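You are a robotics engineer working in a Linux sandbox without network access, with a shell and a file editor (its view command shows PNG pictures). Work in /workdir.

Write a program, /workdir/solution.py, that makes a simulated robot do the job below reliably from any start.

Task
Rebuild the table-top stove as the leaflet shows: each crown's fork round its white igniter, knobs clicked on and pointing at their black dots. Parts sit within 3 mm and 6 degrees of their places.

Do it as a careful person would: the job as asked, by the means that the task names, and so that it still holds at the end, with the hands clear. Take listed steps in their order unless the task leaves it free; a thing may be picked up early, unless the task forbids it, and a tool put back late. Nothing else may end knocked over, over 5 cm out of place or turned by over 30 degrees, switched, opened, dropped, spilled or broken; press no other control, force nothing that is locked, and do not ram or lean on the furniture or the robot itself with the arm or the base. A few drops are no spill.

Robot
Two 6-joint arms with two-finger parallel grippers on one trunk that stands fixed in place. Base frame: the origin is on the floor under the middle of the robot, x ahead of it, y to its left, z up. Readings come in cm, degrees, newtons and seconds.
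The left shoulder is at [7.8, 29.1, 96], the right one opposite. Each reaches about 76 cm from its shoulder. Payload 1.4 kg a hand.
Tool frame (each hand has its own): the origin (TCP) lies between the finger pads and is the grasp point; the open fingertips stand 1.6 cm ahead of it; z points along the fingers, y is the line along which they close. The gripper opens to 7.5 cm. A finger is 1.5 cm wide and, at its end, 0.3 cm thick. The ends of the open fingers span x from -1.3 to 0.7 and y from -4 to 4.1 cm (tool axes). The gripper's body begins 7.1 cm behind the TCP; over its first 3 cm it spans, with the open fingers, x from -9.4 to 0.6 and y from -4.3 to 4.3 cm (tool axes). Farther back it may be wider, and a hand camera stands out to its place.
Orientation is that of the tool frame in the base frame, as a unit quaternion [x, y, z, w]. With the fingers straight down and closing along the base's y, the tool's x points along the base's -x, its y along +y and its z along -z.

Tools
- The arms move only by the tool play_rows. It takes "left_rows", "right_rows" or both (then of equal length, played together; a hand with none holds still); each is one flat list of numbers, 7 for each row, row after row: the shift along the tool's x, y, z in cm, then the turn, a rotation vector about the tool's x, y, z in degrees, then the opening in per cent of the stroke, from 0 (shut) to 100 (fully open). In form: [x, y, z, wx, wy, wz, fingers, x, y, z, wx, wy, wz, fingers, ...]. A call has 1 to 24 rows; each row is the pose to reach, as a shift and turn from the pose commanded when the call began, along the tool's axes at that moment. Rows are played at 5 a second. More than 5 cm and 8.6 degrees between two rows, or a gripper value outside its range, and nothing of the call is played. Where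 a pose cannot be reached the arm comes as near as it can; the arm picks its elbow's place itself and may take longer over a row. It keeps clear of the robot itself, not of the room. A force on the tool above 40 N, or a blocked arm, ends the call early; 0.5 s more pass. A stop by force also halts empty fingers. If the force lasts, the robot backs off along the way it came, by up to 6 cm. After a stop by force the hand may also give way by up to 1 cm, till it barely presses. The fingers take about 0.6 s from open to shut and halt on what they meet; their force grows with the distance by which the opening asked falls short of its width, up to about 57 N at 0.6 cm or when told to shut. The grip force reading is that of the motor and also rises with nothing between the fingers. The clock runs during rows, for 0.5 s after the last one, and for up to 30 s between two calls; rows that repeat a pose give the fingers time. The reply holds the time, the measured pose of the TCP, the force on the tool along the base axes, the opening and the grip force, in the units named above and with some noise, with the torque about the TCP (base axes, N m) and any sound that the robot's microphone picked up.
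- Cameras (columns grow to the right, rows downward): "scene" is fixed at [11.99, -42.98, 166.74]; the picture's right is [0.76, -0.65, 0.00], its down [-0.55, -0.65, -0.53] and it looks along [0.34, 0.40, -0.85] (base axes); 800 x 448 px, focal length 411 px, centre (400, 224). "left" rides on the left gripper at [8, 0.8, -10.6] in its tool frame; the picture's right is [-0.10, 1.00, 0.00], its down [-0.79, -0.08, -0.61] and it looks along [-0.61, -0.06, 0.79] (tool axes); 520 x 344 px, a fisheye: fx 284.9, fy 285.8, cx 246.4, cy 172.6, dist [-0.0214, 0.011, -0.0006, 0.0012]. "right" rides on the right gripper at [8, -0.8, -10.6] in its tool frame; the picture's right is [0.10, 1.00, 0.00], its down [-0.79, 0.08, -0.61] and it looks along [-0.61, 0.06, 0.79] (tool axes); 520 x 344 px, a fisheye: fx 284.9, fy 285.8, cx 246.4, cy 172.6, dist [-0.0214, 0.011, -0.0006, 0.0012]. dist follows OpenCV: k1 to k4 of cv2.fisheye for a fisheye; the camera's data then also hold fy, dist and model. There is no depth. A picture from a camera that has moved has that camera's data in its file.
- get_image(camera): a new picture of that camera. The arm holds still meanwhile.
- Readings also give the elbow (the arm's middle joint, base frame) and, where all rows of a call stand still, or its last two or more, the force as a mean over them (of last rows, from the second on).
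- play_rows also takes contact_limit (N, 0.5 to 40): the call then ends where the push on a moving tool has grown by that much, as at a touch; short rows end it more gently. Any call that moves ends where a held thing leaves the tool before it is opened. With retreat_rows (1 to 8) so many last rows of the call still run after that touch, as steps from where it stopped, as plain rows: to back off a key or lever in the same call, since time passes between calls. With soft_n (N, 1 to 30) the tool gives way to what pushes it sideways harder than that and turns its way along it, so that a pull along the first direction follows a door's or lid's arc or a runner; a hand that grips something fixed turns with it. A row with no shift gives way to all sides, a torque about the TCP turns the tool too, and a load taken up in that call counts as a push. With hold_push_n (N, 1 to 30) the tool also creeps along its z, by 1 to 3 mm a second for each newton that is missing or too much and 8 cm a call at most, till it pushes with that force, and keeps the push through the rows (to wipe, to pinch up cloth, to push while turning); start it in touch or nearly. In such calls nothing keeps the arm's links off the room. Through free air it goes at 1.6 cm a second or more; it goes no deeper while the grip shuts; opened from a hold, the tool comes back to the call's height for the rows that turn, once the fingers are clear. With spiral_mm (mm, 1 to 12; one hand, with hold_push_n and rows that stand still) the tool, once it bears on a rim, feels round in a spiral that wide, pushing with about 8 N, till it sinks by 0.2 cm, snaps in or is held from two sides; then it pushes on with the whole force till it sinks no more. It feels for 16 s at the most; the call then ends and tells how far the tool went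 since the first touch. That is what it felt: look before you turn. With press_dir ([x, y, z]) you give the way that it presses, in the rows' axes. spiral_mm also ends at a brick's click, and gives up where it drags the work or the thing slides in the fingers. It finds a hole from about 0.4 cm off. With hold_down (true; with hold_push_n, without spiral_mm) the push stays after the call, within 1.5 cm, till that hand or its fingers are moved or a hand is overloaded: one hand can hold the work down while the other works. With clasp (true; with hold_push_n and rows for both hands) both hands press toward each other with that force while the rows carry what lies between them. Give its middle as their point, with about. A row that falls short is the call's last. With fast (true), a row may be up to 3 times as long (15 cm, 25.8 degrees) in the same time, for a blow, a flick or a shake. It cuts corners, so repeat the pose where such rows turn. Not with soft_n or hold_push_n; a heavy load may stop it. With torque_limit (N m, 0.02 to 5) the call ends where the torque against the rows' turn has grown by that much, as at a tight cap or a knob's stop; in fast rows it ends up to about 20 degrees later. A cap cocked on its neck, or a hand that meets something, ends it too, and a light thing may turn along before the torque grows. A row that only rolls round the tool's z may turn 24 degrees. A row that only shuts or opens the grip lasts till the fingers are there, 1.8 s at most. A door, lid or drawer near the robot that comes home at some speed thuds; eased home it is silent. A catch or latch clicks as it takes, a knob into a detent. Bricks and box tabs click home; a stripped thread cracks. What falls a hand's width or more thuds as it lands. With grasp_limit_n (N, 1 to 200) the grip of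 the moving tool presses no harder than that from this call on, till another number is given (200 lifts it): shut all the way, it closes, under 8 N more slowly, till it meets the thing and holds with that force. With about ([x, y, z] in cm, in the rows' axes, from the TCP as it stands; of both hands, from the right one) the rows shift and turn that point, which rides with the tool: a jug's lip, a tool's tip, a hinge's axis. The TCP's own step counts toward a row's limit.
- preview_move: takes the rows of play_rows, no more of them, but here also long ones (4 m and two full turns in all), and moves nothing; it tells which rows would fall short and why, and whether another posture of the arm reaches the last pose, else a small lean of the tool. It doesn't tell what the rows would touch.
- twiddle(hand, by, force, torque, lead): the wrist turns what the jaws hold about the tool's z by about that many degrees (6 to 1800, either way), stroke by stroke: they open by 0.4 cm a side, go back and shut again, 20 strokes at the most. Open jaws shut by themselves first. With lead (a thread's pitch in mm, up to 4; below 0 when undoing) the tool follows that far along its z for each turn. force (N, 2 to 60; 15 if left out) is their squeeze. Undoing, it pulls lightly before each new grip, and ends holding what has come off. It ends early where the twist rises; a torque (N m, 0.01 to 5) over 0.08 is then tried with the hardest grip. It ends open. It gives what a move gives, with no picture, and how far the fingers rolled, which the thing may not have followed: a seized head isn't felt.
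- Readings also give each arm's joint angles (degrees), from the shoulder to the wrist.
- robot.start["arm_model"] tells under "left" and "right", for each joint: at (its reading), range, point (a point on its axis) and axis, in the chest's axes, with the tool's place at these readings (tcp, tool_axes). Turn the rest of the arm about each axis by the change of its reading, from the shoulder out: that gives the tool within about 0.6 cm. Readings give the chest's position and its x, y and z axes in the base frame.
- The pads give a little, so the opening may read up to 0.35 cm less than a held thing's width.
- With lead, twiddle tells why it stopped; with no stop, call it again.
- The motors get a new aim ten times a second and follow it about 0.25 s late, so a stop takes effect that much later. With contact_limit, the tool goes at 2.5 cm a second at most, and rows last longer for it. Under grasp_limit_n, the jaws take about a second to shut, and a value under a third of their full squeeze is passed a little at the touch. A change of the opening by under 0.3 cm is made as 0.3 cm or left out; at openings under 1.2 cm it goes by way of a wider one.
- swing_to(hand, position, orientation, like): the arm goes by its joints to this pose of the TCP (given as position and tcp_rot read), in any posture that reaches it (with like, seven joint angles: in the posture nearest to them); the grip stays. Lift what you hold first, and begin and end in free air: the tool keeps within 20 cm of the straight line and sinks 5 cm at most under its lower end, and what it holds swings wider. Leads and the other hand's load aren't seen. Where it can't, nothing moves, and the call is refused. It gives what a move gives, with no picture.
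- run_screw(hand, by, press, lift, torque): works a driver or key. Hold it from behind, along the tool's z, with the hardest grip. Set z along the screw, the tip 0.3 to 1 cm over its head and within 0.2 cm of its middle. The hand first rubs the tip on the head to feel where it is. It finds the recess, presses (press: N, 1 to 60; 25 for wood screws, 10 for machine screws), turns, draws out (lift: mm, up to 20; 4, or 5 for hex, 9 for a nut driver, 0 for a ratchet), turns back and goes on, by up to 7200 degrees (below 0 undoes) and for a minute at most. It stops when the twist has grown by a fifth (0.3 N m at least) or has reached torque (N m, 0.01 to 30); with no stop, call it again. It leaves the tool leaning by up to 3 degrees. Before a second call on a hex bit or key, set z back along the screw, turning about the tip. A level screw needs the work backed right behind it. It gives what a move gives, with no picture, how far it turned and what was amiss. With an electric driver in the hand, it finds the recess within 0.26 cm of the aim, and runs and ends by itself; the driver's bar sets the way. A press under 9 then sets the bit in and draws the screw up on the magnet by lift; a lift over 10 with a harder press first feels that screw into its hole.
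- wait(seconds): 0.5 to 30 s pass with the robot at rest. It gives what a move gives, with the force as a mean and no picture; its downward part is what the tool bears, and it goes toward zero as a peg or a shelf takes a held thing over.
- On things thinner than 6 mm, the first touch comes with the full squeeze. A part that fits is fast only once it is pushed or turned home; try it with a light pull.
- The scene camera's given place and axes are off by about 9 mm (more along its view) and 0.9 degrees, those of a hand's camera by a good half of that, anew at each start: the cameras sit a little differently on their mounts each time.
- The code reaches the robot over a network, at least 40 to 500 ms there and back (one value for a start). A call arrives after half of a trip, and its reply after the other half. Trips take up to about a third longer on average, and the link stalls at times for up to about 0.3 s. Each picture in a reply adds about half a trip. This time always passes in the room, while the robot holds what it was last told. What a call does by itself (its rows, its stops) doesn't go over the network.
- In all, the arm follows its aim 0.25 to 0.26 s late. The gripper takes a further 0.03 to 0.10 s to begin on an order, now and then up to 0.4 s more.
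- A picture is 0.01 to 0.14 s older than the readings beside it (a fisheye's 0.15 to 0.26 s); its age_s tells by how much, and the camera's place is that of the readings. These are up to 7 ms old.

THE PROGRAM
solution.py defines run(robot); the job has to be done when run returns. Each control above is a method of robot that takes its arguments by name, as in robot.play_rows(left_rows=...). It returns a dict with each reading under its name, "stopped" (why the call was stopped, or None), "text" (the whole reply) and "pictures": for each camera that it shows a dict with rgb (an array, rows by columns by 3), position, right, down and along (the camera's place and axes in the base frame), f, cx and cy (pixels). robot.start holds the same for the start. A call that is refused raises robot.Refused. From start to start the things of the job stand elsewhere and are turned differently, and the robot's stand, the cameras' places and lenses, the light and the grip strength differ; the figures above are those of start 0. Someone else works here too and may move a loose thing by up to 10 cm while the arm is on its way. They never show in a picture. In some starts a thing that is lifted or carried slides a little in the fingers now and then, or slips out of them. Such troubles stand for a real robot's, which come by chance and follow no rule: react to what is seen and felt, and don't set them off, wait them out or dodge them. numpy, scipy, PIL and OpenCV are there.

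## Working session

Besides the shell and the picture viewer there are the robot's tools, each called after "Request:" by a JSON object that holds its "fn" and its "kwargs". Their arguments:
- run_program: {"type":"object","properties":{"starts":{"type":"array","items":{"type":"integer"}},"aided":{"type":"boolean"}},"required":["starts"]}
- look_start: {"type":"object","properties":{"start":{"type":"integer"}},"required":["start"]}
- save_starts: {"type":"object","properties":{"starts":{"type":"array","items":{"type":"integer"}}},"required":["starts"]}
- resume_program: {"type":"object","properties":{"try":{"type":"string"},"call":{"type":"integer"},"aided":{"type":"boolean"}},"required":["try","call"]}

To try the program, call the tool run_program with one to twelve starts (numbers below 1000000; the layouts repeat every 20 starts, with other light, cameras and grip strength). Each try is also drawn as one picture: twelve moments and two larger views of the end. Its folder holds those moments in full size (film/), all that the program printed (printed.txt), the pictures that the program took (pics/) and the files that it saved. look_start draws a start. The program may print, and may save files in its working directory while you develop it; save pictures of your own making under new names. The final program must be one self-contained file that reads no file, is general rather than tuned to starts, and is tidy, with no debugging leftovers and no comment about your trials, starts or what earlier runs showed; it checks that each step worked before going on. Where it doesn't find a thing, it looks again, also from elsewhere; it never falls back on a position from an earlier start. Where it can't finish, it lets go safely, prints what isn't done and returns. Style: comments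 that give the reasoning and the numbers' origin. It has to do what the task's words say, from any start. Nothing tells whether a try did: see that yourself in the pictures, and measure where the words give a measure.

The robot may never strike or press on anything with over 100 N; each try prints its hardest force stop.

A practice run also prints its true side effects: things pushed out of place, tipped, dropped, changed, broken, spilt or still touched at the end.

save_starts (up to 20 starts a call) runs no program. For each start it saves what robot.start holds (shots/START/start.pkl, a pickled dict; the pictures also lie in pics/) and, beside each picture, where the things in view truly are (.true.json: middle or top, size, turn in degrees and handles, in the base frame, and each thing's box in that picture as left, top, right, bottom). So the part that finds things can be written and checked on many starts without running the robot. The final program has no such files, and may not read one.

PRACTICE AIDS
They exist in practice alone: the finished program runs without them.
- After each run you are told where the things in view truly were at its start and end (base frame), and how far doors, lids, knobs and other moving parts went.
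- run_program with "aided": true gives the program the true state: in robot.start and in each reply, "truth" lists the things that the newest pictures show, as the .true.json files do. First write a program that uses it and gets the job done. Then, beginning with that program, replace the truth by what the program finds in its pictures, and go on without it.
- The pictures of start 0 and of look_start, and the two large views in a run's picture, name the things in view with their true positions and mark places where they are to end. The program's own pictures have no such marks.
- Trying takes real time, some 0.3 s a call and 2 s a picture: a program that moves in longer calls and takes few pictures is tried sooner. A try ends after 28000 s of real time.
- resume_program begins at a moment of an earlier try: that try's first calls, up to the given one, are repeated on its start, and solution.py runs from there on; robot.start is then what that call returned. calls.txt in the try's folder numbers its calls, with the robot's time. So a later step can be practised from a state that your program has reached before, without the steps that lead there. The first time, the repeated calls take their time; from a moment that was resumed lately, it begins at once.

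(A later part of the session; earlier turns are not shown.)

```bash
cd /workdir && cat src/30_arm.py
```

```text
# ----------------------------------------------------------------------------------------------
# An arm: its soft joints, its camera, and what the pictures teach about its errors.
# ----------------------------------------------------------------------------------------------

STIFFNESS = np.array([80, 80, 80, 10, 10, 10])             # N m per radian, measured by pressing
FRICTION = np.array([0.14, 0.45, 0.45, 0.25, 0.17, 0.25])  # degrees by which a joint trails its aim
STROKE = 7.5
ROW_SHIFT, ROW_TURN = 3.5, 7.0                             # a little under what a row may take

# What stands between the joint readings and the fingers' pose in the stove's frame: the stove's
# x, y, z and yaw, each joint's offset, the hand's offset, and a rest that changes from pose to pose.
UNKNOWNS = np.array([60, 0, 78.75, 0, 0, 0, 0, 0, 0, 0, 0.2, 0, -0.35, 0, 0, 0, 0, 0, 0, 0, 0, 0])
DOUBTS = np.array([8, 10, 1, 5, 2, 2, 2, 2, 2, 2, 0.4, 0.4, 0.4, 1.5, 1.5, 1.5, 0.12, 0.12, 0.12, 0.3, 0.3, 0.3])
STOVE_SEEN = 0.46  # share of the stove's edges: a right fit finds 0.5 to 0.8, a wrong one about 0.3


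class Setback(Exception):
    """A step did not work out; the message says what was seen or felt."""


class Arm:
    def __init__(self, robot, name):
        self.robot, self.name, self.side = robot, name, 1 if name == 'left' else -1
        self.read(robot.start)
        self.aim, self.adrift = self.q, True  # the commanded joint angles; whether they are only guessed
        self.sag, self.winding, self.opening = np.zeros(6), np.zeros(6), 100.0
        self.unknowns, self.covariance = UNKNOWNS.astype(float), np.diag(DOUBTS ** 2)
        self.held = self.taken = None  # a Part, its place in the tool's frame; its place there at the grasp
        self.clicked = False           # whether a click was heard since the grasp
        self.oriented = False          # whether it knows where the stove stands
        self.mount, self.mount_seen = None, -1.0  # the camera's pose in the tool's frame; how well that is borne out
        self.fit_mount(View(robot.start['pictures'][name]))

    def read(self, reply):
        name = self.name
        self.told = pose(reply[f'{name}_position'], Rotation.from_quat(reply[f'{name}_tcp_rot']).as_matrix())
        self.width = reply[f'{name}_width']
        # The angles come rounded to 0.1 degrees; the position, read to 0.1 mm, sharpens them.
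        q = np.delete(reply[f'{name}_joint angles'], 2)
        J, miss = jacobian(self.side, q)[:3], unstep(inverse(forward(self.side, q)) @ self.told)[:3]
        self.q = q + J.T @ np.linalg.solve(J @ J.T + 0.02 * np.eye(3), miss)

    def tool(self, q=None, change=0.0):
        """The fingers' true pose in the stove's frame, now or at other joint readings."""
        u = self.unknowns + change
        return inverse(upright(*u[:4])) @ forward(self.side, (self.q if q is None else q) + u[4:10]) @ step(u[10:16] + u[16:])

    def solve(self, goals):
        """Joint readings for poses in the stove's frame, the reach left over, and the margin to the joints' ends."""
        u = self.unknowns
        q, spare = joints_for(self.side, upright(*u[:4]) @ goals @ inverse(step(u[10:16] + u[16:])))
        q = q - u[4:10]
        return q, spare, np.minimum(q - LOWEST, HIGHEST - q).min(-1)

    def reaches(self, goal):
        _, spare, margin = self.solve(goal)
        return spare > 0.25 and margin > 1.5

    def joints(self, goal):
        if not self.reaches(goal):
            raise Setback(f'the {self.name} arm cannot reach {goal[:3, 3].round(1)}')
        return self.solve(goal)[0]

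    # Moving

    def play(self, path):
        """Takes the aim through these joint angles, a row for each."""
        path = np.clip(path, LOWEST + 0.5, HIGHEST - 0.5)
        for rows in np.array_split(path, -(-len(path) // 24)):
            back, before = inverse(forward(self.side, self.aim)), self.q
            numbers = [float(x) for q in rows for x in (*unstep(back @ forward(self.side, q)), self.opening)]
            try:
                reply = self.robot.play_rows(**{f'{self.name}_rows': numbers})
            except self.robot.Refused as refusal:
                raise Setback(f'a move was refused: {refusal}')
            self.read(reply)
            self.forget(norm(self.q - before))
            self.aim = rows[-1]
            self.clicked |= any(sound in reply['text'] for sound in ('snap', 'click'))
            if reply['stopped']:
                self.aim, self.winding, self.adrift = self.q, np.zeros(6), True
                raise Setback(f"the {self.name} arm was stopped: {reply['stopped']}")

    def rows_along(self, curve, pace=1.0):
        """Joint angles along curve(0..1), easing in and out, in steps that a row may take."""
        poses = [forward(self.side, curve(s)) for s in np.linspace(0, 1, 13)]
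        steps = np.array([unstep(inverse(a) @ b) for a, b in zip(poses, poses[1:])])
        length = 12 * max(norm(steps[:, :3]).max() / ROW_SHIFT, norm(steps[:, 3:]).max() / ROW_TURN) / pace
        speeds = np.r_[0.25, 0.6, np.ones(max(0, int(np.ceil(length - 1.7)))), 0.6, 0.25]
        return np.array([curve(s) for s in np.cumsum(speeds) / speeds.sum()])

    def swing(self, q):
        """Goes to joint angles in free air. Unlike rows, this sets the aim outright."""
        T = forward(self.side, q)
        try:
            self.read(self.robot.swing_to(hand=self.name, position=T[:3, 3].tolist(), like=np.insert(q, 2, 0).tolist(),
                                          orientation=Rotation.from_matrix(T[:3, :3]).as_quat().tolist()))
        except self.robot.Refused as refusal:
            raise Setback(f'a swing was refused: {refusal}')
        self.aim, self.adrift = q, False

    def wound(self, q, forces):
        """By how much each joint's aim has to lead it to put forces (N, stove's axes) on the held part."""
        J = jacobian(self.side, q)
        levers = np.degrees(J[:3].T) + np.cross(J[3:].T, self.held.place[:3, 3])
        return np.degrees(np.asarray(forces, float) @ self.tool(q)[:3, :3] @ levers.T / 100 / STIFFNESS)

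    def follow(self, curve, pace=1.0, free=True):
        """Moves along a curve of joint readings, aiming beyond it by what friction, load and sag hold back."""
        first, last = self.aim - curve(0.0), self.sag + FRICTION * np.tanh((curve(1.0) - curve(0.5)) / 0.1)
        if self.held:
            last += self.wound(curve(1.0), (0, 0, self.held.kind.weight))
        self.winding = np.zeros(6)
        self.play(self.rows_along(lambda s: curve(s) + first + (last - first) * min(1.0, 3 * s), pace))
        if free:
            self.sag += 0.4 * (self.aim - self.q - last)

    def move(self, goal, tolerance=None, upward=0.4, pace=0.4, free=True):
        """Moves the fingers straight to a pose, then corrects till they are read within tolerance of it."""
        start, q = self.tool(), self.joints(goal)
        twist = unstep(inverse(start) @ goal)
        self.follow(lambda s: self.solve(start @ step(s * twist))[0], pace, free)
        for _ in range(3 if tolerance else 0):
            miss = self.tool()[:3, 3] - goal[:3, 3]
            if norm(miss * (1, 1, upward)) < tolerance:
                break
            self.play([self.aim + np.clip(q - self.q, -1.5, 1.5)])

    def press(self, forces):
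        """Pushes with each of these forces in turn (N, stove's axes), on top of the aim without a push.

        Offsetting the aim along the push would make the soft arm skid, so each joint is wound up
        by just the torque that the force asks of it.
        """
        windings = self.wound(self.q, forces)
        slack, self.winding = self.aim - self.winding, windings[-1]
        self.play(slack + windings)

    def fingers(self, width):
        opening = float(np.clip(100 * width / STROKE, 0, 100))
        if opening != self.opening:
            self.opening = opening
            self.play([self.aim, self.aim])

    def grips(self, kind):
        """Whether the opening is that of this kind of part; the pads give by up to 0.35 cm."""
        return self.opening == 0 and -0.5 < self.width - kind.width < 0.25

    # Looking

    def fit_mount(self, view):
        """Finds the camera's place on the hand from the outlines of the open fingers."""
        outlines, told = finger_outlines(self.width), inverse(view.told) @ self.told
        # Their long edges run side by side and are easily mixed up, so it begins from several guesses.
        for guess in itertools.product((0, -0.6, 0.6), (0, -0.6, 0.6), (0, -1.2, 1.2)):
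            if self.mount_seen < 0.8:  # a right fit finds 0.7 to 0.9 of the edges, a wrong one about 0.5
                back = pose(guess) @ told
                match = fit([(view, outlines, lambda x: step(x) @ back)], (0.6,) * 3 + (0.5,) * 3, 20, 60)
                if match.support[0] > self.mount_seen:
                    self.mount, self.mount_seen = inverse(step(match.x) @ back), match.support[0]

    def forget(self, travel):
        """Lets the pose-bound rest of the errors fade as the joints travel (degrees)."""
        keep = np.r_[np.ones(16), np.full(6, np.exp(-travel / 30 - 0.05))]
        drift = (1 - keep[-1] ** 2) * np.r_[np.full(4, 0.02), np.full(6, 0.05), np.zeros(6), DOUBTS[16:]] ** 2
        self.unknowns *= keep
        self.covariance = self.covariance * np.outer(keep, keep) + np.diag(drift)

    def doubt(self):
        """The covariance of the tool's pose along its own axes, and the gain from there to the unknowns."""
        back = inverse(self.tool())
        H = np.stack([unstep(back @ self.tool(change=d)) for d in np.eye(len(UNKNOWNS)) * 0.01], axis=1) / 0.01
        spread = H @ self.covariance @ H.T
        return spread, self.covariance @ H.T @ np.linalg.inv(spread)

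    def believe(self, tool):
        """Changes the unknowns in the likeliest way that puts the tool at this pose."""
        for _ in range(3):
            self.unknowns += self.doubt()[1] @ unstep(inverse(self.tool()) @ tool)

    def dress(self, view, tool, things):
        """Tells a view where it was taken from and what stands in it."""
        hand = inverse(self.mount)
        view.room = hand @ inverse(tool)
        view.blockers = [(hand_shape(self.width), hand), (STOVE, view.room), (LEAFLET, view.room)]
        view.blockers += [(part.shape, view.room @ part.place) for part in things]
        if self.held:
            view.blockers.append((self.held.shape, hand @ self.held.place))

    def fit_stove(self, view, tool, things, prior, reach, tries):
        self.dress(view, tool, things)
        return fit([(view, STOVE, lambda x: inverse(tool @ step(x) @ self.mount))], prior, reach, tries)

    def find_stove(self, view, things):
        """Looks for the burner plates all over the table, and takes the pose that fits the stove best."""
        def improve(tool, station):
            # The plate's place in the picture is known, the turn about it is not.
            pivot = inverse(tool) @ upright(BURNER_X, station, 0)
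            H = np.stack([unstep(pivot @ step(d) @ inverse(pivot)) for d in np.diag((0.8, 0.8, 1, 3, 3, 4))], axis=1)
            match = self.fit_stove(view, tool, things, H @ H.T, 22, 20)
            return match.support[0] * min(1, match.count[0] / 400), tool @ step(match.x), station

        tool = self.tool()
        self.dress(view, tool, [])
        view.blockers = view.blockers[:1]
        plates = view.ring_scores((-22, 28, -36, 36), PLATE_TOP, [(4.9, 5.3, 5.7)])[0][:6]
        found = [improve(upright(BURNER_X, station, 0, yaw) @ pose((-x, -y, 0)) @ tool, station)
                 for (_, x, y), station, yaw in itertools.product(plates, STATIONS, (-4, 4))]
        for count in (6, 3):
            found = [improve(*guess[1:]) for guess in sorted(found, key=lambda guess: -guess[0])[:count]]
        support, tool, _ = max(found, key=lambda guess: guess[0], default=(0, None, 0))
        self.oriented = support > STOVE_SEEN and self.mount_seen > 0.6
        if self.oriented:
            self.covariance[:4, :4] += np.diag(DOUBTS[:4] ** 2)
            self.believe(tool)

    def fix(self, view, things):
        """Learns the hand's pose from the stove in a picture, if enough of it shows."""
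        for widen, reach, tries in ((1, 10, 16), (3, 26, 60)):
            spread, gain = self.doubt()
            match = self.fit_stove(view, self.tool(), things, widen ** 2 * spread, reach, tries)
            if match.count[0] > 110 and match.support[0] > STOVE_SEEN:
                self.believe(self.tool() @ step(match.x))
                self.covariance += gain @ (match.covariance - spread) @ gain.T
                break
        if match.count[0] > 300 and match.support[0] < 0.8 * STOVE_SEEN:
            self.oriented = False
            raise Setback('the stove is not where it was')
        self.dress(view, self.tool(), things)

    def hold(self, part, place):
        self.held, self.taken, self.clicked = part.at(place), place, False

    def fit_load(self, view):
        """Finds how the held part sits in the fingers. Tells whether it could."""
        def near(place, prior, reach, tries):
            # Between two flat pads a part can slide along them and turn, but hardly move across them.
            along = unit(np.cross((0, 1, 0), place[:3, 2]))
            pads = pose((0, 0, 0.5), np.c_[along, (0, 1, 0), np.cross(along, (0, 1, 0))])
            rest = inverse(pads) @ place
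            match = fit([(view, self.held.shape, lambda x: inverse(self.mount) @ pads @ step(x) @ rest)], prior, reach, tries)
            return match.support[0], pads @ step(match.x) @ rest

        # A dark part hardly stands out from the fingers and glare can drown a knob's mark, so the pose
        # at the grasp counts till a slide, and after that a spin as well, fits plainly better.
        firm, taken = (0.08, 0.07, 0.08, 0.6, 1.2, 1.8), self.taken
        support, place = near(taken, firm, 6, 8)
        for spin in (0.3, 7):
            if support < 0.72:
                other, moved = near(near(taken, (0.6, 0.1, 0.6, 1, 9, spin), 24, 80)[1], firm, 6, 8)
                if other > max(support + 0.08, 0.5):
                    support, place, self.taken = other, moved, moved
        self.held.place, self.held.support = place, support
        return support > 0.35

    def picture(self):
        return View(self.robot.get_image(camera=self.name)['pictures'][self.name])
```

```bash
cd /workdir && cat src/50_job.py
```

```text
# ----------------------------------------------------------------------------------------------
# The job.
# ----------------------------------------------------------------------------------------------

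# The leaflet's order: crowns, discs, pan supports, knobs.
STEPS = [*zip(CROWNS, STATIONS), *zip(DISCS, STATIONS), *itertools.product((SUPPORT, KNOB), STATIONS)]

# Poses of the left hand in the base frame (x, y, z, heading, tilt); the right hand's are their mirror images.
OVERVIEWS = [(38, 10, 104, -12, 15), (42, 14, 100, -30, 25), (40, 22, 102, -20, 20), (36, 4, 102, -30, 10)]
REST = (28, 42, 100, 0, 0)  # beside the table, out of the other arm's way

# Spots to look at (x, y in the stove's frame, left half): the table round the stove; its top and the far corners.
SIGHTS, MORE_SIGHTS = [(-19, 6), (-21, 31), (-8, 35), (8, 33)], [(-5, 4), (0, 15), (19, 33)]
STOVE_TOP = (-12, 12, -23, 23)

# Shifts (along and across the hand's heading) for further tries at a seat. A low camera tells
# distances less well than directions, so these go mainly along the heading.
PECKS = [(0, 0), (0.12, 0), (-0.12, 0), (0, 0.1), (0, -0.1), (0.24, 0), (-0.24, 0)]
ALLOWED = (0.27, 0.27, 5, 5)  # sideways, height, lean, turn: the task's 3 mm and 6 degrees, less the camera's doubt


def mirrored(side, x, y, z, heading, tilt):
    return pose((x, side * y, z), leaning(side * heading, tilt))


def raised(T, height):
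    return shifted(T, (0, 0, height))


class Job:
    def __init__(self, robot):
        self.arms = [Arm(robot, 'left'), Arm(robot, 'right')]
        self.active = None           # the arm that is over the table
        self.loose, self.seated = [], {}
        self.origin = None           # where the part in the hand was taken from
        self.last_seen = {}          # for each kind, where one of them went missing

    def parts(self, but=None):
        return [part for part in (*self.loose, *self.seated.values()) if part is not but]

    def obstacles(self, but=None):
        return Obstacles(self.parts(but))

    # Getting about

    def travel(self, arm, q):
        """Goes to joint readings q, in an arch that is just high enough to clear everything."""
        if self.active not in (None, arm):
            self.park()
        self.active = arm
        if arm.adrift:
            arm.swing(arm.q)
        start, obstacles, ways = arm.q, self.obstacles(), []
        for arch in (0, 3, 6, 10, 15, 22):
            def curve(s, arch=arch):
                return start + s * (q - start) + arch * (1 - (2 * s - 1) ** 4) * np.array([0, -1, 0, 0.7, 0, 0])
            tools = np.array([arm.tool(curve(s)) for s in np.linspace(0, 1, 31)])
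            room = obstacles.round_hand(tools, max(arm.width, arm.opening * STROKE / 100))
            if arm.held:
                room = np.minimum(room, obstacles.round_load(arm.held, tools))
            # The soft joints lag by a cm or so, which matters less where the hand is slow: at both ends.
            ends = [room[i] - 0.3 + 0.2 * norm(tools[:, :2, 3] - tools[i, :2, 3]) for i in (0, -1)]
            ways.append((min(0.0, (room - np.minimum(2.2, np.minimum(*ends))).min()) - 0.02 * arch, curve))
        arm.follow(max(ways, key=lambda way: way[0])[1])

    def park(self):
        arm = self.active
        if arm:
            self.travel(arm, joints_for(arm.side, mirrored(arm.side, *REST))[0])
            self.active = None

    def rise(self, arm, height):
        """Lifts the hand straight up, drawing it in a little if the arm is too stretched for that."""
        tool = arm.tool()
        goals = [shifted(tool, (-back, 0, height)) for back in (0, 0.3, 0.6, 1.2)]
        arm.move(next(filter(arm.reaches, goals), goals[0]), pace=0.5)

    # Looking

    def look(self, arm):
        view = arm.picture()
        arm.fix(view, self.parts())
        return view

    def lose(self, part):
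        self.loose = [other for other in self.loose if other is not part]
        self.last_seen[part.kind] = part.place[:2, 3]

    def scan(self, view, fallen=None):
        """Brings the list of loose parts up to date. A fallen kind is looked for on the stove too."""
        bare = view.without(self.loose)
        found = detect(bare)
        for z in (0, PLATE_TOP) if fallen else ():
            found += [new for new in detect(bare, z, STOVE_TOP, [fallen]) if not any(map(new.overlaps, found))]
        for old in self.loose:
            rivals = [new for new in found if new.overlaps(old)]
            if rivals and type(rivals[0].kind) is type(old.kind) and rivals[0].apart(old) < 1.5:
                old.learn(rivals[0])
                found.remove(rivals[0])
                continue
            # Glare can hide a part from the search, so its outline is tried once more where it lay.
            there = refine(view, old, (0.4, 0.4, 0.2, 0.5, 0.5, 3), 8)
            if rivals or (there.shown > 0.85 and there.distance < 34 and there.support < 0.45):
                self.lose(old)
        self.loose += found

    def survey(self, x, y, aside=0, fallen=None):
        """Looks down on a spot as steeply as an arm can, with the heading turned aside by so much."""
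        arm = self.active if self.active and abs(y) < 4 else self.arms[int(y < 0)]
        heading = bearing((x, y) - carry(inverse(upright(*arm.unknowns[:4])), turret(arm.side))[:2]) + arm.side * aside
        for tilt in range(5, 55, 5):
            # What lies 17 cm ahead of the fingers shows in the middle of the picture's free half.
            goal = pose((x, y, -STOVE_HEIGHT), leaning(heading, tilt)) @ pose((0, 0, -17))
            if arm.reaches(goal) and self.obstacles().round_hand(goal, STROKE) > 2.5:
                arm.opening = 100.0
                self.travel(arm, arm.joints(goal))
                self.scan(self.look(arm), fallen)
                return

    def explore(self):
        """Finds the stove with each arm's camera, from one high place after another, and the parts round it."""
        self.loose = []
        for arm in self.arms[::-1]:
            self.park()
            for place in OVERVIEWS:
                arm.swing(joints_for(arm.side, mirrored(arm.side, *place))[0])
                self.active, view = arm, arm.picture()
                arm.fit_mount(view)
                arm.find_stove(view, self.parts())
                if arm.oriented:
                    break
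            else:
                raise Setback(f'the {arm.name} camera does not find the stove')
            arm.fix(view, self.parts())
            self.scan(view)
            for x, y in SIGHTS:
                self.survey(x, arm.side * y)

    def search(self, kind, aside):
        """Looks round till all parts of this kind are known, beginning where one was last seen."""
        x, y = self.last_seen.get(kind, (-18, 0))
        spots = [(a, side * b) for a, b in SIGHTS + MORE_SIGHTS for side in (1, -1)]
        for spot in [(x, y), *sorted(spots, key=lambda spot: (spot[1] * y < 0, np.hypot(spot[0] - x, spot[1] - y)))]:
            if sum(part.kind is kind for part in self.parts()) < sum(step[0] is kind for step in STEPS):
                self.survey(*spot, aside, kind if kind in self.last_seen else None)

    def close_up(self, view, part):
        """Measures a part in a near picture; its size there also tells the table's height."""
        near = refine(view, part.at(part.level()), (0.25, 0.25, 0.25, 0.7, 0.7, 3), 10)
        if near.support < 0.45:
            self.lose(part)
            raise Setback(f'the {part.kind.name} is not where it was')
        part.place = near.level()

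    def inspect(self, arm):
        """Looks at the held part and at the stove in one picture. Gives the part in the stove's frame."""
        kind = arm.held.kind
        if not arm.grips(kind):
            raise Setback(f'the {kind.name} is no longer in the grip')
        if not arm.fit_load(self.look(arm)):
            raise Setback(f'the {kind.name} cannot be made out in the grip')
        return arm.held.at(arm.tool() @ arm.held.place)

    def sitting(self, view, part):
        """How a part that was let go at this pose has come to sit."""
        firm = (0.15, 0.15, 0.15, 2, 2, 3)
        near = refine(view, part, firm, 8)
        if near.support < 0.65:
            far = refine(view, refine(view, part, (0.7, 0.7, 0.6, 7, 7, 9), 22, 60), firm, 6)
            if far.support > near.support + 0.12:
                return far
        return near

    # Handling

    def take(self, plan):
        arm, part, kind, planned = plan.arm, plan.part, plan.part.kind, plan.part.level()
        arm.opening = min(100.0, 100 * (kind.width + 2 * kind.approach) / STROKE)
        self.travel(arm, arm.joints(raised(planned @ plan.taking, HOVER)))
        view, part.distance = self.look(arm), np.inf
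        self.scan(view)
        if part not in self.loose or part.kind is not kind or abs(part.misfit(planned)[3]) > 12:
            raise Setback(f'the {kind.name} does not lie as it was seen before')
        self.close_up(view, part)
        arm.move(raised(part.place @ plan.taking, 0.3), 0.35)
        for tries_left in (3, 2, 1, 0):
            self.close_up(self.look(arm), part)
            miss = (part.place @ plan.taking - arm.tool())[:3, 3]
            if norm(miss) < (0.22 if tries_left else 0.35):
                break
            if not tries_left:
                raise Setback(f'the fingers do not get to the {kind.name}')
            arm.move(part.place @ plan.taking, 0.15, upward=1.0)
        place = inverse(arm.tool()) @ part.place @ plan.taking @ inverse(plan.holding)
        arm.fingers(0)
        if not arm.grips(kind):
            raise Setback(f'the fingers closed to {arm.width} cm, which is not the {kind.name}')
        self.loose.remove(part)
        arm.hold(part, place)
        self.origin = arm.tool() @ place
        if kind is KNOB and any(norm((self.origin - kind.home(y))[:3, 3]) < 0.6 for y in STATIONS):
            self.pull_off(arm)
        self.rise(arm, HOVER)

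    def pull_off(self, arm):
        """Pulls a knob off its spindle, harder step by step, so that the arm springs up no more than it must."""
        height = arm.tool()[2, 3]
        for force in range(4, 32, 3):
            arm.press([(0, 0, force)] * 2)
            if arm.tool()[2, 3] - height > 1.5 + 0.05 * force:  # the links bend by 0.5 mm for each N
                return
        arm.press([(0, 0, f) for f in range(28, -1, -4)])
        raise Setback('the knob does not come off')

    def let_go(self, arm):
        """Hands the part's weight over, so that the arm doesn't spring up, then opens and rises."""
        kind = arm.held.kind
        arm.press([(0, 0, -kind.weight)])
        arm.held = None
        arm.fingers(kind.width + 1.4 * kind.approach)
        self.rise(arm, HOVER)

    def lower(self, arm, spot):
        """Lowers the part from a little over a spot till it stands there, and leaves it."""
        arm.move(raised(spot, 0.6) @ inverse(arm.held.place), 0.4)
        arm.move(raised(spot, -0.4) @ inverse(arm.held.place), pace=0.15, free=False)
        arm.press([(0, 0, -2 - arm.held.kind.weight)] * 2)
        part = arm.held.at(upright(*(arm.tool() @ arm.held.place)[:2, 3], spot[2, 3], yaw_of(spot)))
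        self.loose.append(part)
        self.let_go(arm)

    def set_down(self, arm, spot):
        kind = arm.held.kind
        self.travel(arm, arm.joints(raised(spot, HOVER) @ inverse(arm.held.place)))
        view = self.look(arm)
        arm.fit_load(view)
        self.scan(view)
        if self.obstacles().round_part(kind, spot) < 0:
            raise Setback(f'something now lies where the {kind.name} was to be set down')
        self.lower(arm, spot)

    def line_up(self, arm, target):
        """Holds the part at a pose over its seat, to within about half the play that the seat leaves."""
        for _ in range(3):
            arm.move(target @ inverse(arm.held.place), 0.08, pace=0.25)
            if (np.abs(self.inspect(arm).misfit(target)) < (0.12, 0.35, 1.5, 1.5)).all():
                return

    def push_in(self, arm, target):
        """Lowers the part into its seat and rubs it in lightly. Gives the part as it sits then."""
        arm.move(raised(target, -0.1) @ inverse(arm.held.place), pace=0.1, free=False)
        rub = [1.5 * level(a) + (0, 0, -5) for a in range(0, 360, 45)]
        arm.press([(0, 0, -2), (0, 0, -4), *rub, (0, 0, -5), (0, 0, -3), (0, 0, -1)])
        return self.inspect(arm)

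    def click(self, arm, home):
        """Presses a knob harder step by step till it clicks. Tells whether it is fast."""
        force = 1
        for more in (9, 13, 17, 21, 26, 32):  # a push fit takes up to 25 N
            if not arm.clicked:
                arm.press([(0, 0, -f) for f in (*np.linspace(force, more, 4)[1:], more)])
                force = more
        arm.press([(0, 0, -f) for f in np.linspace(force, 1, 8)[1:]])
        if not arm.clicked:
            arm.press([(0, 0, f) for f in (1, 2, 3, 4, 4)])  # it takes 5 N or more to pull one off
        return arm.clicked or self.inspect(arm).misfit(home)[1] < 0.25

    def seat(self, arm, home):
        kind = arm.held.kind
        self.travel(arm, arm.joints(raised(home, HOVER - 0.5) @ inverse(arm.held.place)))
        self.inspect(arm)
        heading = turn(z=bearing(-arm.tool()[:3, 0]))
        for peck in PECKS:
            target = shifted(home, heading[:, :2] @ peck)
            for entry in kind.entries:
                self.line_up(arm, raised(target, entry + 0.35))
            aside, above, lean, turned = self.push_in(arm, target).misfit(home)
            if kind is not KNOB and above < 0.22:
                break
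            # A knob clicks on at any turn and is fast from then on, so its turn has to be right by now.
            if kind is KNOB and above < kind.entries[0] - 0.3 and (arm.clicked or abs(turned) < 2.5) and self.click(arm, home):
                break
            self.rise(arm, 1.0)
        else:
            raise Setback(f'the {kind.name} does not go into its seat')
        part = arm.held.at(home)
        self.let_go(arm)
        part = self.sitting(self.look(arm), part)
        if part.support < 0.35:
            self.lose(part)
            raise Setback(f'the {kind.name} is not seen in its seat')
        if (np.abs(part.misfit(home)) > ALLOWED).any():
            self.loose.append(part)
            raise Setback(f'the {kind.name} sits askew')
        return part

    def clear_hand(self):
        """After a setback: puts back what the hand still holds, and gets it clear."""
        arm = self.active
        if arm and arm.held and arm.grips(arm.held.kind):
            self.rise(arm, 2)
            self.travel(arm, arm.joints(raised(self.origin, HOVER) @ inverse(arm.held.place)))
            self.lower(arm, self.origin)
        elif arm:
            if arm.held:
                self.lose(arm.held.at(arm.tool() @ arm.held.place))
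            arm.held = None
            arm.fingers(max(arm.width + 1.0, 2.0))
            self.rise(arm, 2)

    def bring(self, kind, station):
        """Brings a part of this kind home, by way of other places and over setbacks."""
        upset, asides = False, [0, 35, -35]
        for _ in range(12):
            try:
                if upset:
                    self.clear_hand()
                upset = False
                if not all(arm.oriented for arm in self.arms):
                    self.explore()
                self.search(kind, asides[0])
                plans = [plan_for(part, kind.home(station), self.arms, self.obstacles(part))
                         for part in self.loose if part.kind is kind]
                plan = min(filter(None, plans), key=lambda plan: plan.cost, default=None)
                if not plan:
                    asides.pop(0)
                    if not asides:
                        return
                    continue
                self.take(plan)
                if plan.final:
                    self.seated[kind, station] = self.seat(plan.arm, plan.target)
                    return
                self.set_down(plan.arm, plan.target)
            except Setback as setback:
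                print(f'Setback: {setback}.')
                upset = True
        self.clear_hand()

    def rebuild(self):
        for index, (kind, station) in enumerate(STEPS):
            # A burner is built from the bottom up, so nothing goes over a part that is missing.
            if kind is KNOB or all(step in self.seated for step in STEPS[:index] if step[1] == station):
                self.bring(kind, station)
        self.park()


def run(robot):
    job = Job(robot)
    try:
        job.rebuild()
    except Setback as setback:
        print(f'Giving up: {setback}.')
    for kind, station in STEPS:
        if (kind, station) not in job.seated:
            print(f'Not done: the {kind.name} of the {SIZES[STATIONS.index(station)]} burner.')
```

```bash
cd /workdir && cat src/15_models.py src/25_parts.py
```

```text
# ----------------------------------------------------------------------------------------------
# The stove, its parts and the hand. The sizes are measured from close-up pictures.
# The stove's frame lies in the middle of its top, x away from the knobs, y towards the large
# burner. A part's frame lies in the middle of its foot and has the stove's axes when it is home.
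# ----------------------------------------------------------------------------------------------

STOVE_HEIGHT = 4.75                   # of its top over the table
STATIONS = (14.0, -14.0, 0.0)         # y of the large, the medium and the small burner
BURNER_X, SPINDLE_X = 3.0, -7.6
PLATE_TOP, CROWN_HEIGHT, SPIGOT = 0.57, 1.6, 0.53
CROWN_RADII = (2.79, 2.34, 1.89)


def stove_shape():
    s = Shape()
    s.box((-10.85, -21.3, -3.85), (10.55, 21.3, 0))
    # The rounded rim shines differently from each side, so it gets few samples.
    s.path([(-10.85, -21.33, 0), (10.55, -21.33, 0), (10.55, 21.33, 0), (-10.85, 21.33, 0), (-10.85, -21.33, 0)], 22)
    s.path([(10.6, -21.43, -3.83), (-10.95, -21.43, -3.83), (-10.95, 21.43, -3.83), (10.6, 21.43, -3.83)], 22)
    for y, boss, igniter in zip(STATIONS, (1.535, 1.19, 0.83), (3.55, 3.05, 2.6)):
        s.lathe(BURNER_X, y, [(5.33, 0), (5.33, 0.37), (5.1, PLATE_TOP)], (64, 64, 64), wall=False)
        s.lathe(BURNER_X, y, [(boss, PLATE_TOP), (boss, 1.2), (boss - 0.12, 1.35)], (24, 24, 24))
        s.circle(BURNER_X, y, 1.35, 0.23, 8)
        s.lathe(BURNER_X - igniter, y, [(0.2, PLATE_TOP), (0.2, 1.8)], ())
        s.circle(-5.0, y, 0, 0.245, 12)
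        s.lathe(SPINDLE_X, y, [(1.19, 0), (1.19, 0.18)], (0, 28), wall=False)
        s.lathe(SPINDLE_X, y, [(0.275, 0.18), (0.275, 1.26), (0.175, 1.36)], (0, 0, 8))
        for tip, foot, aside, half in ((-7.13, -7.89, 2.68, 0.3), (-9.0, -9.59, 1.9, 0.23), (-9.78, -10.29, 0, 0.17)):
            flame = [(tip, y + aside, 0), (foot, y + aside + half, 0), (foot, y + aside - half, 0)]
            s.path(flame + flame[:1], 3)
    return s


def crown_shape(radius, hole):
    s = Shape()
    s.lathe(0, 0, [(radius, 0), (radius, CROWN_HEIGHT - 0.01)], (48, 48))
    s.circle(0, 0, CROWN_HEIGHT - 0.01, hole, 32)
    for y in (-0.735, 0.365):
        s.box((-radius - 1.19, y, 0), (-radius + 0.1, y + 0.37, 0.42), (5, 2, 2))
    return s


def disc_shape(radius, spigot):
    s = Shape()
    s.lathe(0, 0, [(spigot, 0.1), (spigot, SPIGOT), (spigot - 0.1, 0)], (0, 0, 36))
    s.lathe(0, 0, [(radius, SPIGOT), (radius, 1.0), (0.7 * radius, 1.1), (0.1, 1.2)], (48, 48))
    return s


def support_shape():
    s = Shape()
    for a in range(0, 360, 15):
        s.solid([r * level(b) + (0, 0, z) for b in (a, a + 15) for r in (5.45, 6.1) for z in (0, 0.71)])
    for radius, z in itertools.product((5.4, 6.1), (0, 0.71)):
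        s.circle(0, 0, z, radius, 72)
    for yaw in (45, 135, 225, 315):
        s.box((5.49, -0.3, 0.71), (6.07, 0.3, 3.3), (0, 0, 6), yaw)
        s.box((2.46, -0.3, 3.3), (6.07, 0.3, 4.2), (8, 2, 2), yaw)
    return s


def knob_shape():
    s = Shape()
    s.lathe(0, 0, [(1.745, 0), (1.615, 2.34)], (36, 48))
    # The mark stands proud of the rim; seen from the side, 0.2 mm of its height look like a degree of turn.
    s.line((0.17, -0.175, 2.475), (0.17, 0.175, 2.475), 2)
    for y in (-0.175, 0.175):
        s.line((0.17, y, 2.475), (1.45, y, 2.475), 8)
    return s


def finger_outlines(width):
    """The fingers' outer front edges, tips and inner back edges, in the tool's frame."""
    s = Shape()
    for side in (-1, 1):
        def at(corners):
            return [(x, side * (width / 2 + y), z) for x, y, z in corners]
        s.path(at([(0.65, 0.215, 1.6), (0.5, 0.54, 0.4), (0.465, 0.745, -0.7), (0.5, 1.435, -2.5),
                   (0.42, 2.285, -4.3), (0.755, 2.34, -5.6)]), 8)
        s.path(at([(0.65, 0.04, 1.6), (0.65, 0.16, 1.6)]), 3)
        if width > 2:
            s.path(at([(-0.745, 0, 1.6), (-1.77, 0, 0.5), (-3.0, 0.09, -0.8), (-4.28, 0.175, -2.2)]), 8)
    return s


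# Cuts through a finger from its tip back: z, x of its back edge, thickness at its front edge.
FINGER_CUTS = ((1.6, -0.75, 0.25), (-0.7, -3.0, 0.75), (-4.3, -6.8, 2.3), (-7.0, -9.4, 2.4))


def hand_shape(width):
    s = Shape()
    for side, cuts in itertools.product((-1, 1), zip(FINGER_CUTS, FINGER_CUTS[1:])):
        s.solid([(x, side * (width / 2 + y), z) for z, back, thick in cuts
                 for x, y in ((0.6, 0), (0.6, thick), (back, 0), (back, 0.3))])
    s.box((-9.4, -6.2, -12), (0.9, 6.2, -5.9))
    return s


def hand_points(width):
    """Points on the outside of the hand, in the tool's frame, and the radius of a ball round each."""
    z = np.array([1.6, 0.6, -0.7, -1.9, -3.1, -4.3, -5.9])
    back, thick = (np.interp(-z, -np.array(FINGER_CUTS)[:, 0], np.array(FINGER_CUTS)[:, k]) for k in (1, 2))
    balls = [np.c_[x + 0 * z, side * (width / 2 + y + 0 * z), z, 0 * z] for side in (-1, 1)
             for x, y in ((0.65, thick), (back / 2, thick / 2), (back, 0.25))]
    balls += [[(x, y, -7.4, 1.5) for x in (-0.6, -4, -7.9) for y in (-4.7, -2, 2, 4.7)]]
    balls += [[(3, 0, -12, 1.2), (6, 0, -12, 1.2), (8.9, -0.8, -11.8, 1.65), (8.9, 0.8, -11.8, 1.65)]]  # the camera
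    balls += [[(-4.4, 0, -12, 4.5), (-4.4, 0, -16.6, 4.5)]]
    balls = np.vstack(balls)
    return balls[:, :3], balls[:, 3]


def leaflet_shape():
    s = Shape()
    s.solid([(x, y, z) for y in (-21, 21) for x, z in ((15, -STOVE_HEIGHT), (34, -STOVE_HEIGHT), (25, 21))])
    return s


FINGER_CORNER = np.array([0.65, 0.0, 1.6])  # the lowest point of a finger that tilts forward
STOVE, LEAFLET = stove_shape(), leaflet_shape()


# ----------------------------------------------------------------------------------------------
# The kinds of part, and finding them in a picture.
# ----------------------------------------------------------------------------------------------

class Kind:
    """What the parts of one kind share; the subclasses hold the figures for each family.

    tips is the height over the part's foot at which the fingers end, seat the x and z of its foot
    when it is home, and entries the heights over the seat at which it can catch on something.
    weight (N) is reckoned from how far the arm sags under it.
    """

    period = 360      # the turn about its axis after which a part looks the same; 0 for any turn
    fork = 0.0        # how far something stands out beyond the radius
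    inset = 0.0       # how far from the axis, towards the hand, the fingers take it
    skews = (0,)      # angles by which the closing fingers may have to swing it into line
    approach = 0.8    # gap between the part and each open finger
    least = 0.55      # share of its edges that a picture has to bear out
    stray = 0.0       # how far from its axis the search for circles may put it

    def __init__(self, name, shape, radius, rings):
        self.name, self.shape, self.radius, self.rings = name, shape, radius, rings
        self.width = 2 * radius  # between the fingers
        self.body = Shape()
        self.body.lathe(0, 0, [(radius, 0), (radius, self.ring_height)], ())

    def home(self, station):
        return upright(self.seat[0], station, self.seat[1])

    def skin(self, eye):
        """Points on the part that show its own colour to an eye at this place."""
        facing = bearing(eye) + np.linspace(-65, 65, 9)
        return np.array([self.radius * level(a) + (0, 0, share * self.height) for a in facing for share in (0.2, 0.85)]
                        + [0.78 * self.radius * level(a) + (0, 0, self.height) for a in range(0, 360, 30)])

    def centred(self, view, place):
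        """The place near this one at which the part's skin shows most of its own colour."""
        T = view.room @ place
        shifts = np.array([(x, y, 0) for x in np.arange(-8, 9) for y in np.arange(-8, 9)]) * self.stray / 8
        points = shifts[:, None] + self.skin(inverse(T)[:3, 3])
        colours, shows = view.colours(carry(T, points.reshape(-1, 3)))
        value = colours @ self.colour
        value = np.where(shows, value, np.median(value)).reshape(len(shifts), -1).mean(1)
        return place @ pose(shifts[np.argmax(value - 0.01 * norm(shifts))])

    def tint(self, view, T):
        """The part's colour over that of its surroundings, as logarithms, or None if either is hidden."""
        own, shows = view.colours(carry(T, self.skin(inverse(T)[:3, 3])))
        around, clear = view.colours(carry(T, [(self.radius + 1.8) * level(a) for a in range(0, 360, 15)]))
        return np.median(own[shows], 0) - np.median(around[clear], 0) if min(shows.sum(), clear.sum()) >= 4 else None

    def best_turn(self, view, T):
        """The turn about the part's axis at which its fork, mark or bars show, and how plainly they do."""
        yaws = np.arange(0, self.period, 3.0)
        points = np.vstack([self.marker() @ turn(z=yaw).T for yaw in yaws])
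        colours, shows = view.colours(carry(T, points))
        shows &= ~self.body.hides(inverse(T)[:3, 3], points, 0)
        if not shows.any():
            return 0.0, 0.0
        value = colours @ self.marker_colour
        # A turn that hides the marker scores 0, and so wins if the marker shows nowhere.
        score = (np.clip(value - np.median(value[shows]) - 0.12, -0.15, 0.5) * shows).reshape(len(yaws), -1).mean(1)
        best = gaussian_filter1d(score, 1.0, mode='wrap').argmax()
        return yaws[best], score[best]

    def grip(self, heading, tilt, skew=0):
        """The tool's pose in the part's frame for taking it with this heading and tilt."""
        axes = leaning(heading + skew, tilt)
        # Upright pads take a part by their middle, those at 45 degrees right over their lowest corner.
        back = self.inset + 0.7 * max(0.0, 1 - tilt / 45)
        return pose((0, 0, self.tips) - back * level(heading) - axes @ FINGER_CORNER, axes)

    def grip_cost(self, heading):
        """The cost of taking it with this heading in its own frame."""
        return 0.0


class Crown(Kind):
    height, ring_height, fork, tips, weight = CROWN_HEIGHT, CROWN_HEIGHT, 1.3, 0.5, 0.8
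    seat, entries = (BURNER_X, PLATE_TOP), (1.53, 0.78)  # the igniter comes first, then the boss
    marker_colour = (1, 0, -1)  # brass is yellower than wood

    def marker(self):
        return np.array([(-self.radius - x, y, 0.3) for x in (0.35, 0.65, 0.95) for y in (-0.55, 0.55)])

    def grip_cost(self, heading):
        aside = abs(wrap(heading, 180))  # at 90 degrees a finger would close on the fork
        return 0.0 if aside < 40 else 2.0 if aside < 50 else np.inf

    def coloured(self, red, green, blue):
        return red - blue > 0.25 and red - green < 0.4


class Disc(Kind):
    height, ring_height, period, tips, weight = 1.2, 1.0, 0, 0.15, 0.6
    seat, entries = (BURNER_X, PLATE_TOP + CROWN_HEIGHT - SPIGOT), (SPIGOT,)
    least = 0.63  # so plain a shape is easily mimicked

    def skin(self, eye):
        return np.array([share * self.radius * level(a) + (0, 0, 1.1) for a in range(0, 360, 30) for share in (0.3, 0.7)])

    def coloured(self, red, green, blue):
        return green < -0.35 and red - blue < 0.15 or red - blue < -0.15


class Support(Kind):
    height, ring_height, period, inset, tips, approach, weight = 4.2, 0.71, 90, 4.8, 2.6, 1.2, 2.2
    skews = (0, -15, 15, -30, 30)
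    seat, entries = (BURNER_X, 0.0), (PLATE_TOP,)
    stray, colour, marker_colour = 2.8, (0, -1, 0), (0, -0.5, 0)  # black all over

    def __init__(self, *figures):
        super().__init__(*figures)
        self.width = 0.6  # it is taken by one of its four bars

    def marker(self):
        return np.array([r * level(a) + (0, 0, 3.75) for r in (3, 4, 5, 5.7) for a in (45, 135, 225, 315)])

    def grip_cost(self, heading):
        return 0.0 if abs(wrap(heading - 45, 90)) < 1 else np.inf

    def skin(self, eye):
        return np.array([5.75 * level(a) + (0, 0, 0.4) for a in range(0, 360, 10)])

    def coloured(self, red, green, blue):
        return green < -0.7


class Knob(Kind):
    height, ring_height, tips, weight = 2.4, 2.34, 0.8, 0.1
    seat, entries = (SPINDLE_X, 0.18), (1.18,)
    stray, colour, marker_colour = 2.0, (1, -1, 0), (0, 1, 0)  # red, with a white mark

    def marker(self):
        return np.array([(x, 0, 2.475) for x in (0.5, 0.75, 1.0, 1.25)])

    def coloured(self, red, green, blue):
        return red - green > 0.4


SIZES = ('large', 'medium', 'small')
CROWNS = [Crown(f'{size} crown', crown_shape(radius, hole), radius, (radius, hole))
          for size, radius, hole in zip(SIZES, CROWN_RADII, (1.57, 1.21, 0.855))]
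DISCS = [Disc(f'{size} disc', disc_shape(radius, spigot), radius, (radius,))
         for size, radius, spigot in zip(SIZES, (2.945, 2.495, 2.04), (1.52, 1.17, 0.81))]
SUPPORT = Support('pan support', support_shape(), 6.1, (5.4, 6.1))
KNOB = Knob('knob', knob_shape(), 1.745, (1.615,))
KINDS = [*CROWNS, *DISCS, SUPPORT, KNOB]
TABLE = (-29, 33, -48, 48)  # the table's top round the stove, with a few cm to spare


class Part:
    """A part at a pose in the stove's frame, and how well a picture bore that out."""

    def __init__(self, kind, place):
        self.kind, self.place = kind, place
        self.shape = copy.copy(kind.shape)  # its own, so that it is not taken to hide itself
        self.support, self.shown, self.distance, self.turn_seen = 1.0, 1.0, 0.0, True

    def at(self, place):
        part = copy.copy(self)
        part.place = place
        return part

    def level(self):
        return upright(*self.place[:3, 3], yaw_of(self.place))

    def apart(self, other):
        return norm(self.place[:2, 3] - other.place[:2, 3])

    def overlaps(self, other):
        return self.apart(other) < 0.8 * (self.kind.radius + other.kind.radius)

    def misfit(self, target):
        """How far it is off a pose: sideways, in height, in lean and in turn."""
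        off, period = inverse(target) @ self.place, self.kind.period
        return norm(off[:2, 3]), off[2, 3], lean_of(off), wrap(yaw_of(off), period) if period else 0.0

    def learn(self, new):
        """Takes over what a later look tells, unless that was from much farther away."""
        if 0.75 * new.distance < self.distance or new.turn_seen > self.turn_seen:
            # Of the turns that look the same it keeps the nearest, as a planned grip is tied to it.
            turned = new.misfit(self.level())[3] if new.turn_seen >= self.turn_seen else 0.0
            self.place = upright(*new.place[:3, 3], yaw_of(self.place) + turned)
            self.distance, self.turn_seen = new.distance, self.turn_seen or new.turn_seen
            if new.kind is not self.kind:
                self.kind, self.shape = new.kind, new.shape


def refine(view, part, prior, reach, tries=12):
    """The part as fitted near its pose. prior is over shifts and turns along the part's own axes."""
    T = view.room @ part.place
    match = fit([(view, part.shape, lambda x: T @ step(x))], prior, reach, tries)
    part = part.at(part.place @ step(match.x))
    part.support, part.distance = match.support[0], norm(T[:3, 3])
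    part.shown = view.free(carry(T @ step(match.x), part.shape.points[::2]), but=part.shape).mean()
    return part


def standing(view, kind, place):
    """The part that stands near this pose, at any turn, or None if the colours there are wrong."""
    tint = kind.tint(view, view.room @ place)
    if tint is None or not kind.coloured(*tint):
        return None
    part = refine(view, Part(kind, place), (0.4, 0.4, 0.1, 0.3, 0.3, 0.01), 6)
    if kind.period:
        yaw, plain = kind.best_turn(view, view.room @ part.place)
        part = refine(view, part.at(part.place @ upright(0, 0, 0, yaw)), (0.2, 0.2, 0.1, 0.3, 0.3, 2), 4)
        part.turn_seen = plain > 0.08
    return part


def detect(view, z=-STOVE_HEIGHT, area=TABLE, kinds=KINDS):
    """All parts that a picture shows standing at this height, near enough to tell their sizes apart."""
    found = []
    for ring_height in {kind.ring_height for kind in kinds}:
        family = [kind for kind in kinds if kind.ring_height == ring_height]
        for kind, spots in zip(family, view.ring_scores(area, z + ring_height, [kind.rings for kind in family])):
            near = [upright(x, y, z) for _, x, y in spots if norm(carry(view.room, (x, y, z))) < 52]
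            near = near[:14] + [kind.centred(view, place) for place in near[:6] if kind.stray]
            found += [standing(view, kind, place) for place in near]
    parts = []
    for part in sorted((p for p in found if p and p.support > p.kind.least and p.shown > 0.5),
                       key=lambda p: -p.support - (p.kind is SUPPORT)):
        if not any(part.overlaps(other) for other in parts):
            parts.append(part)
    return parts
```

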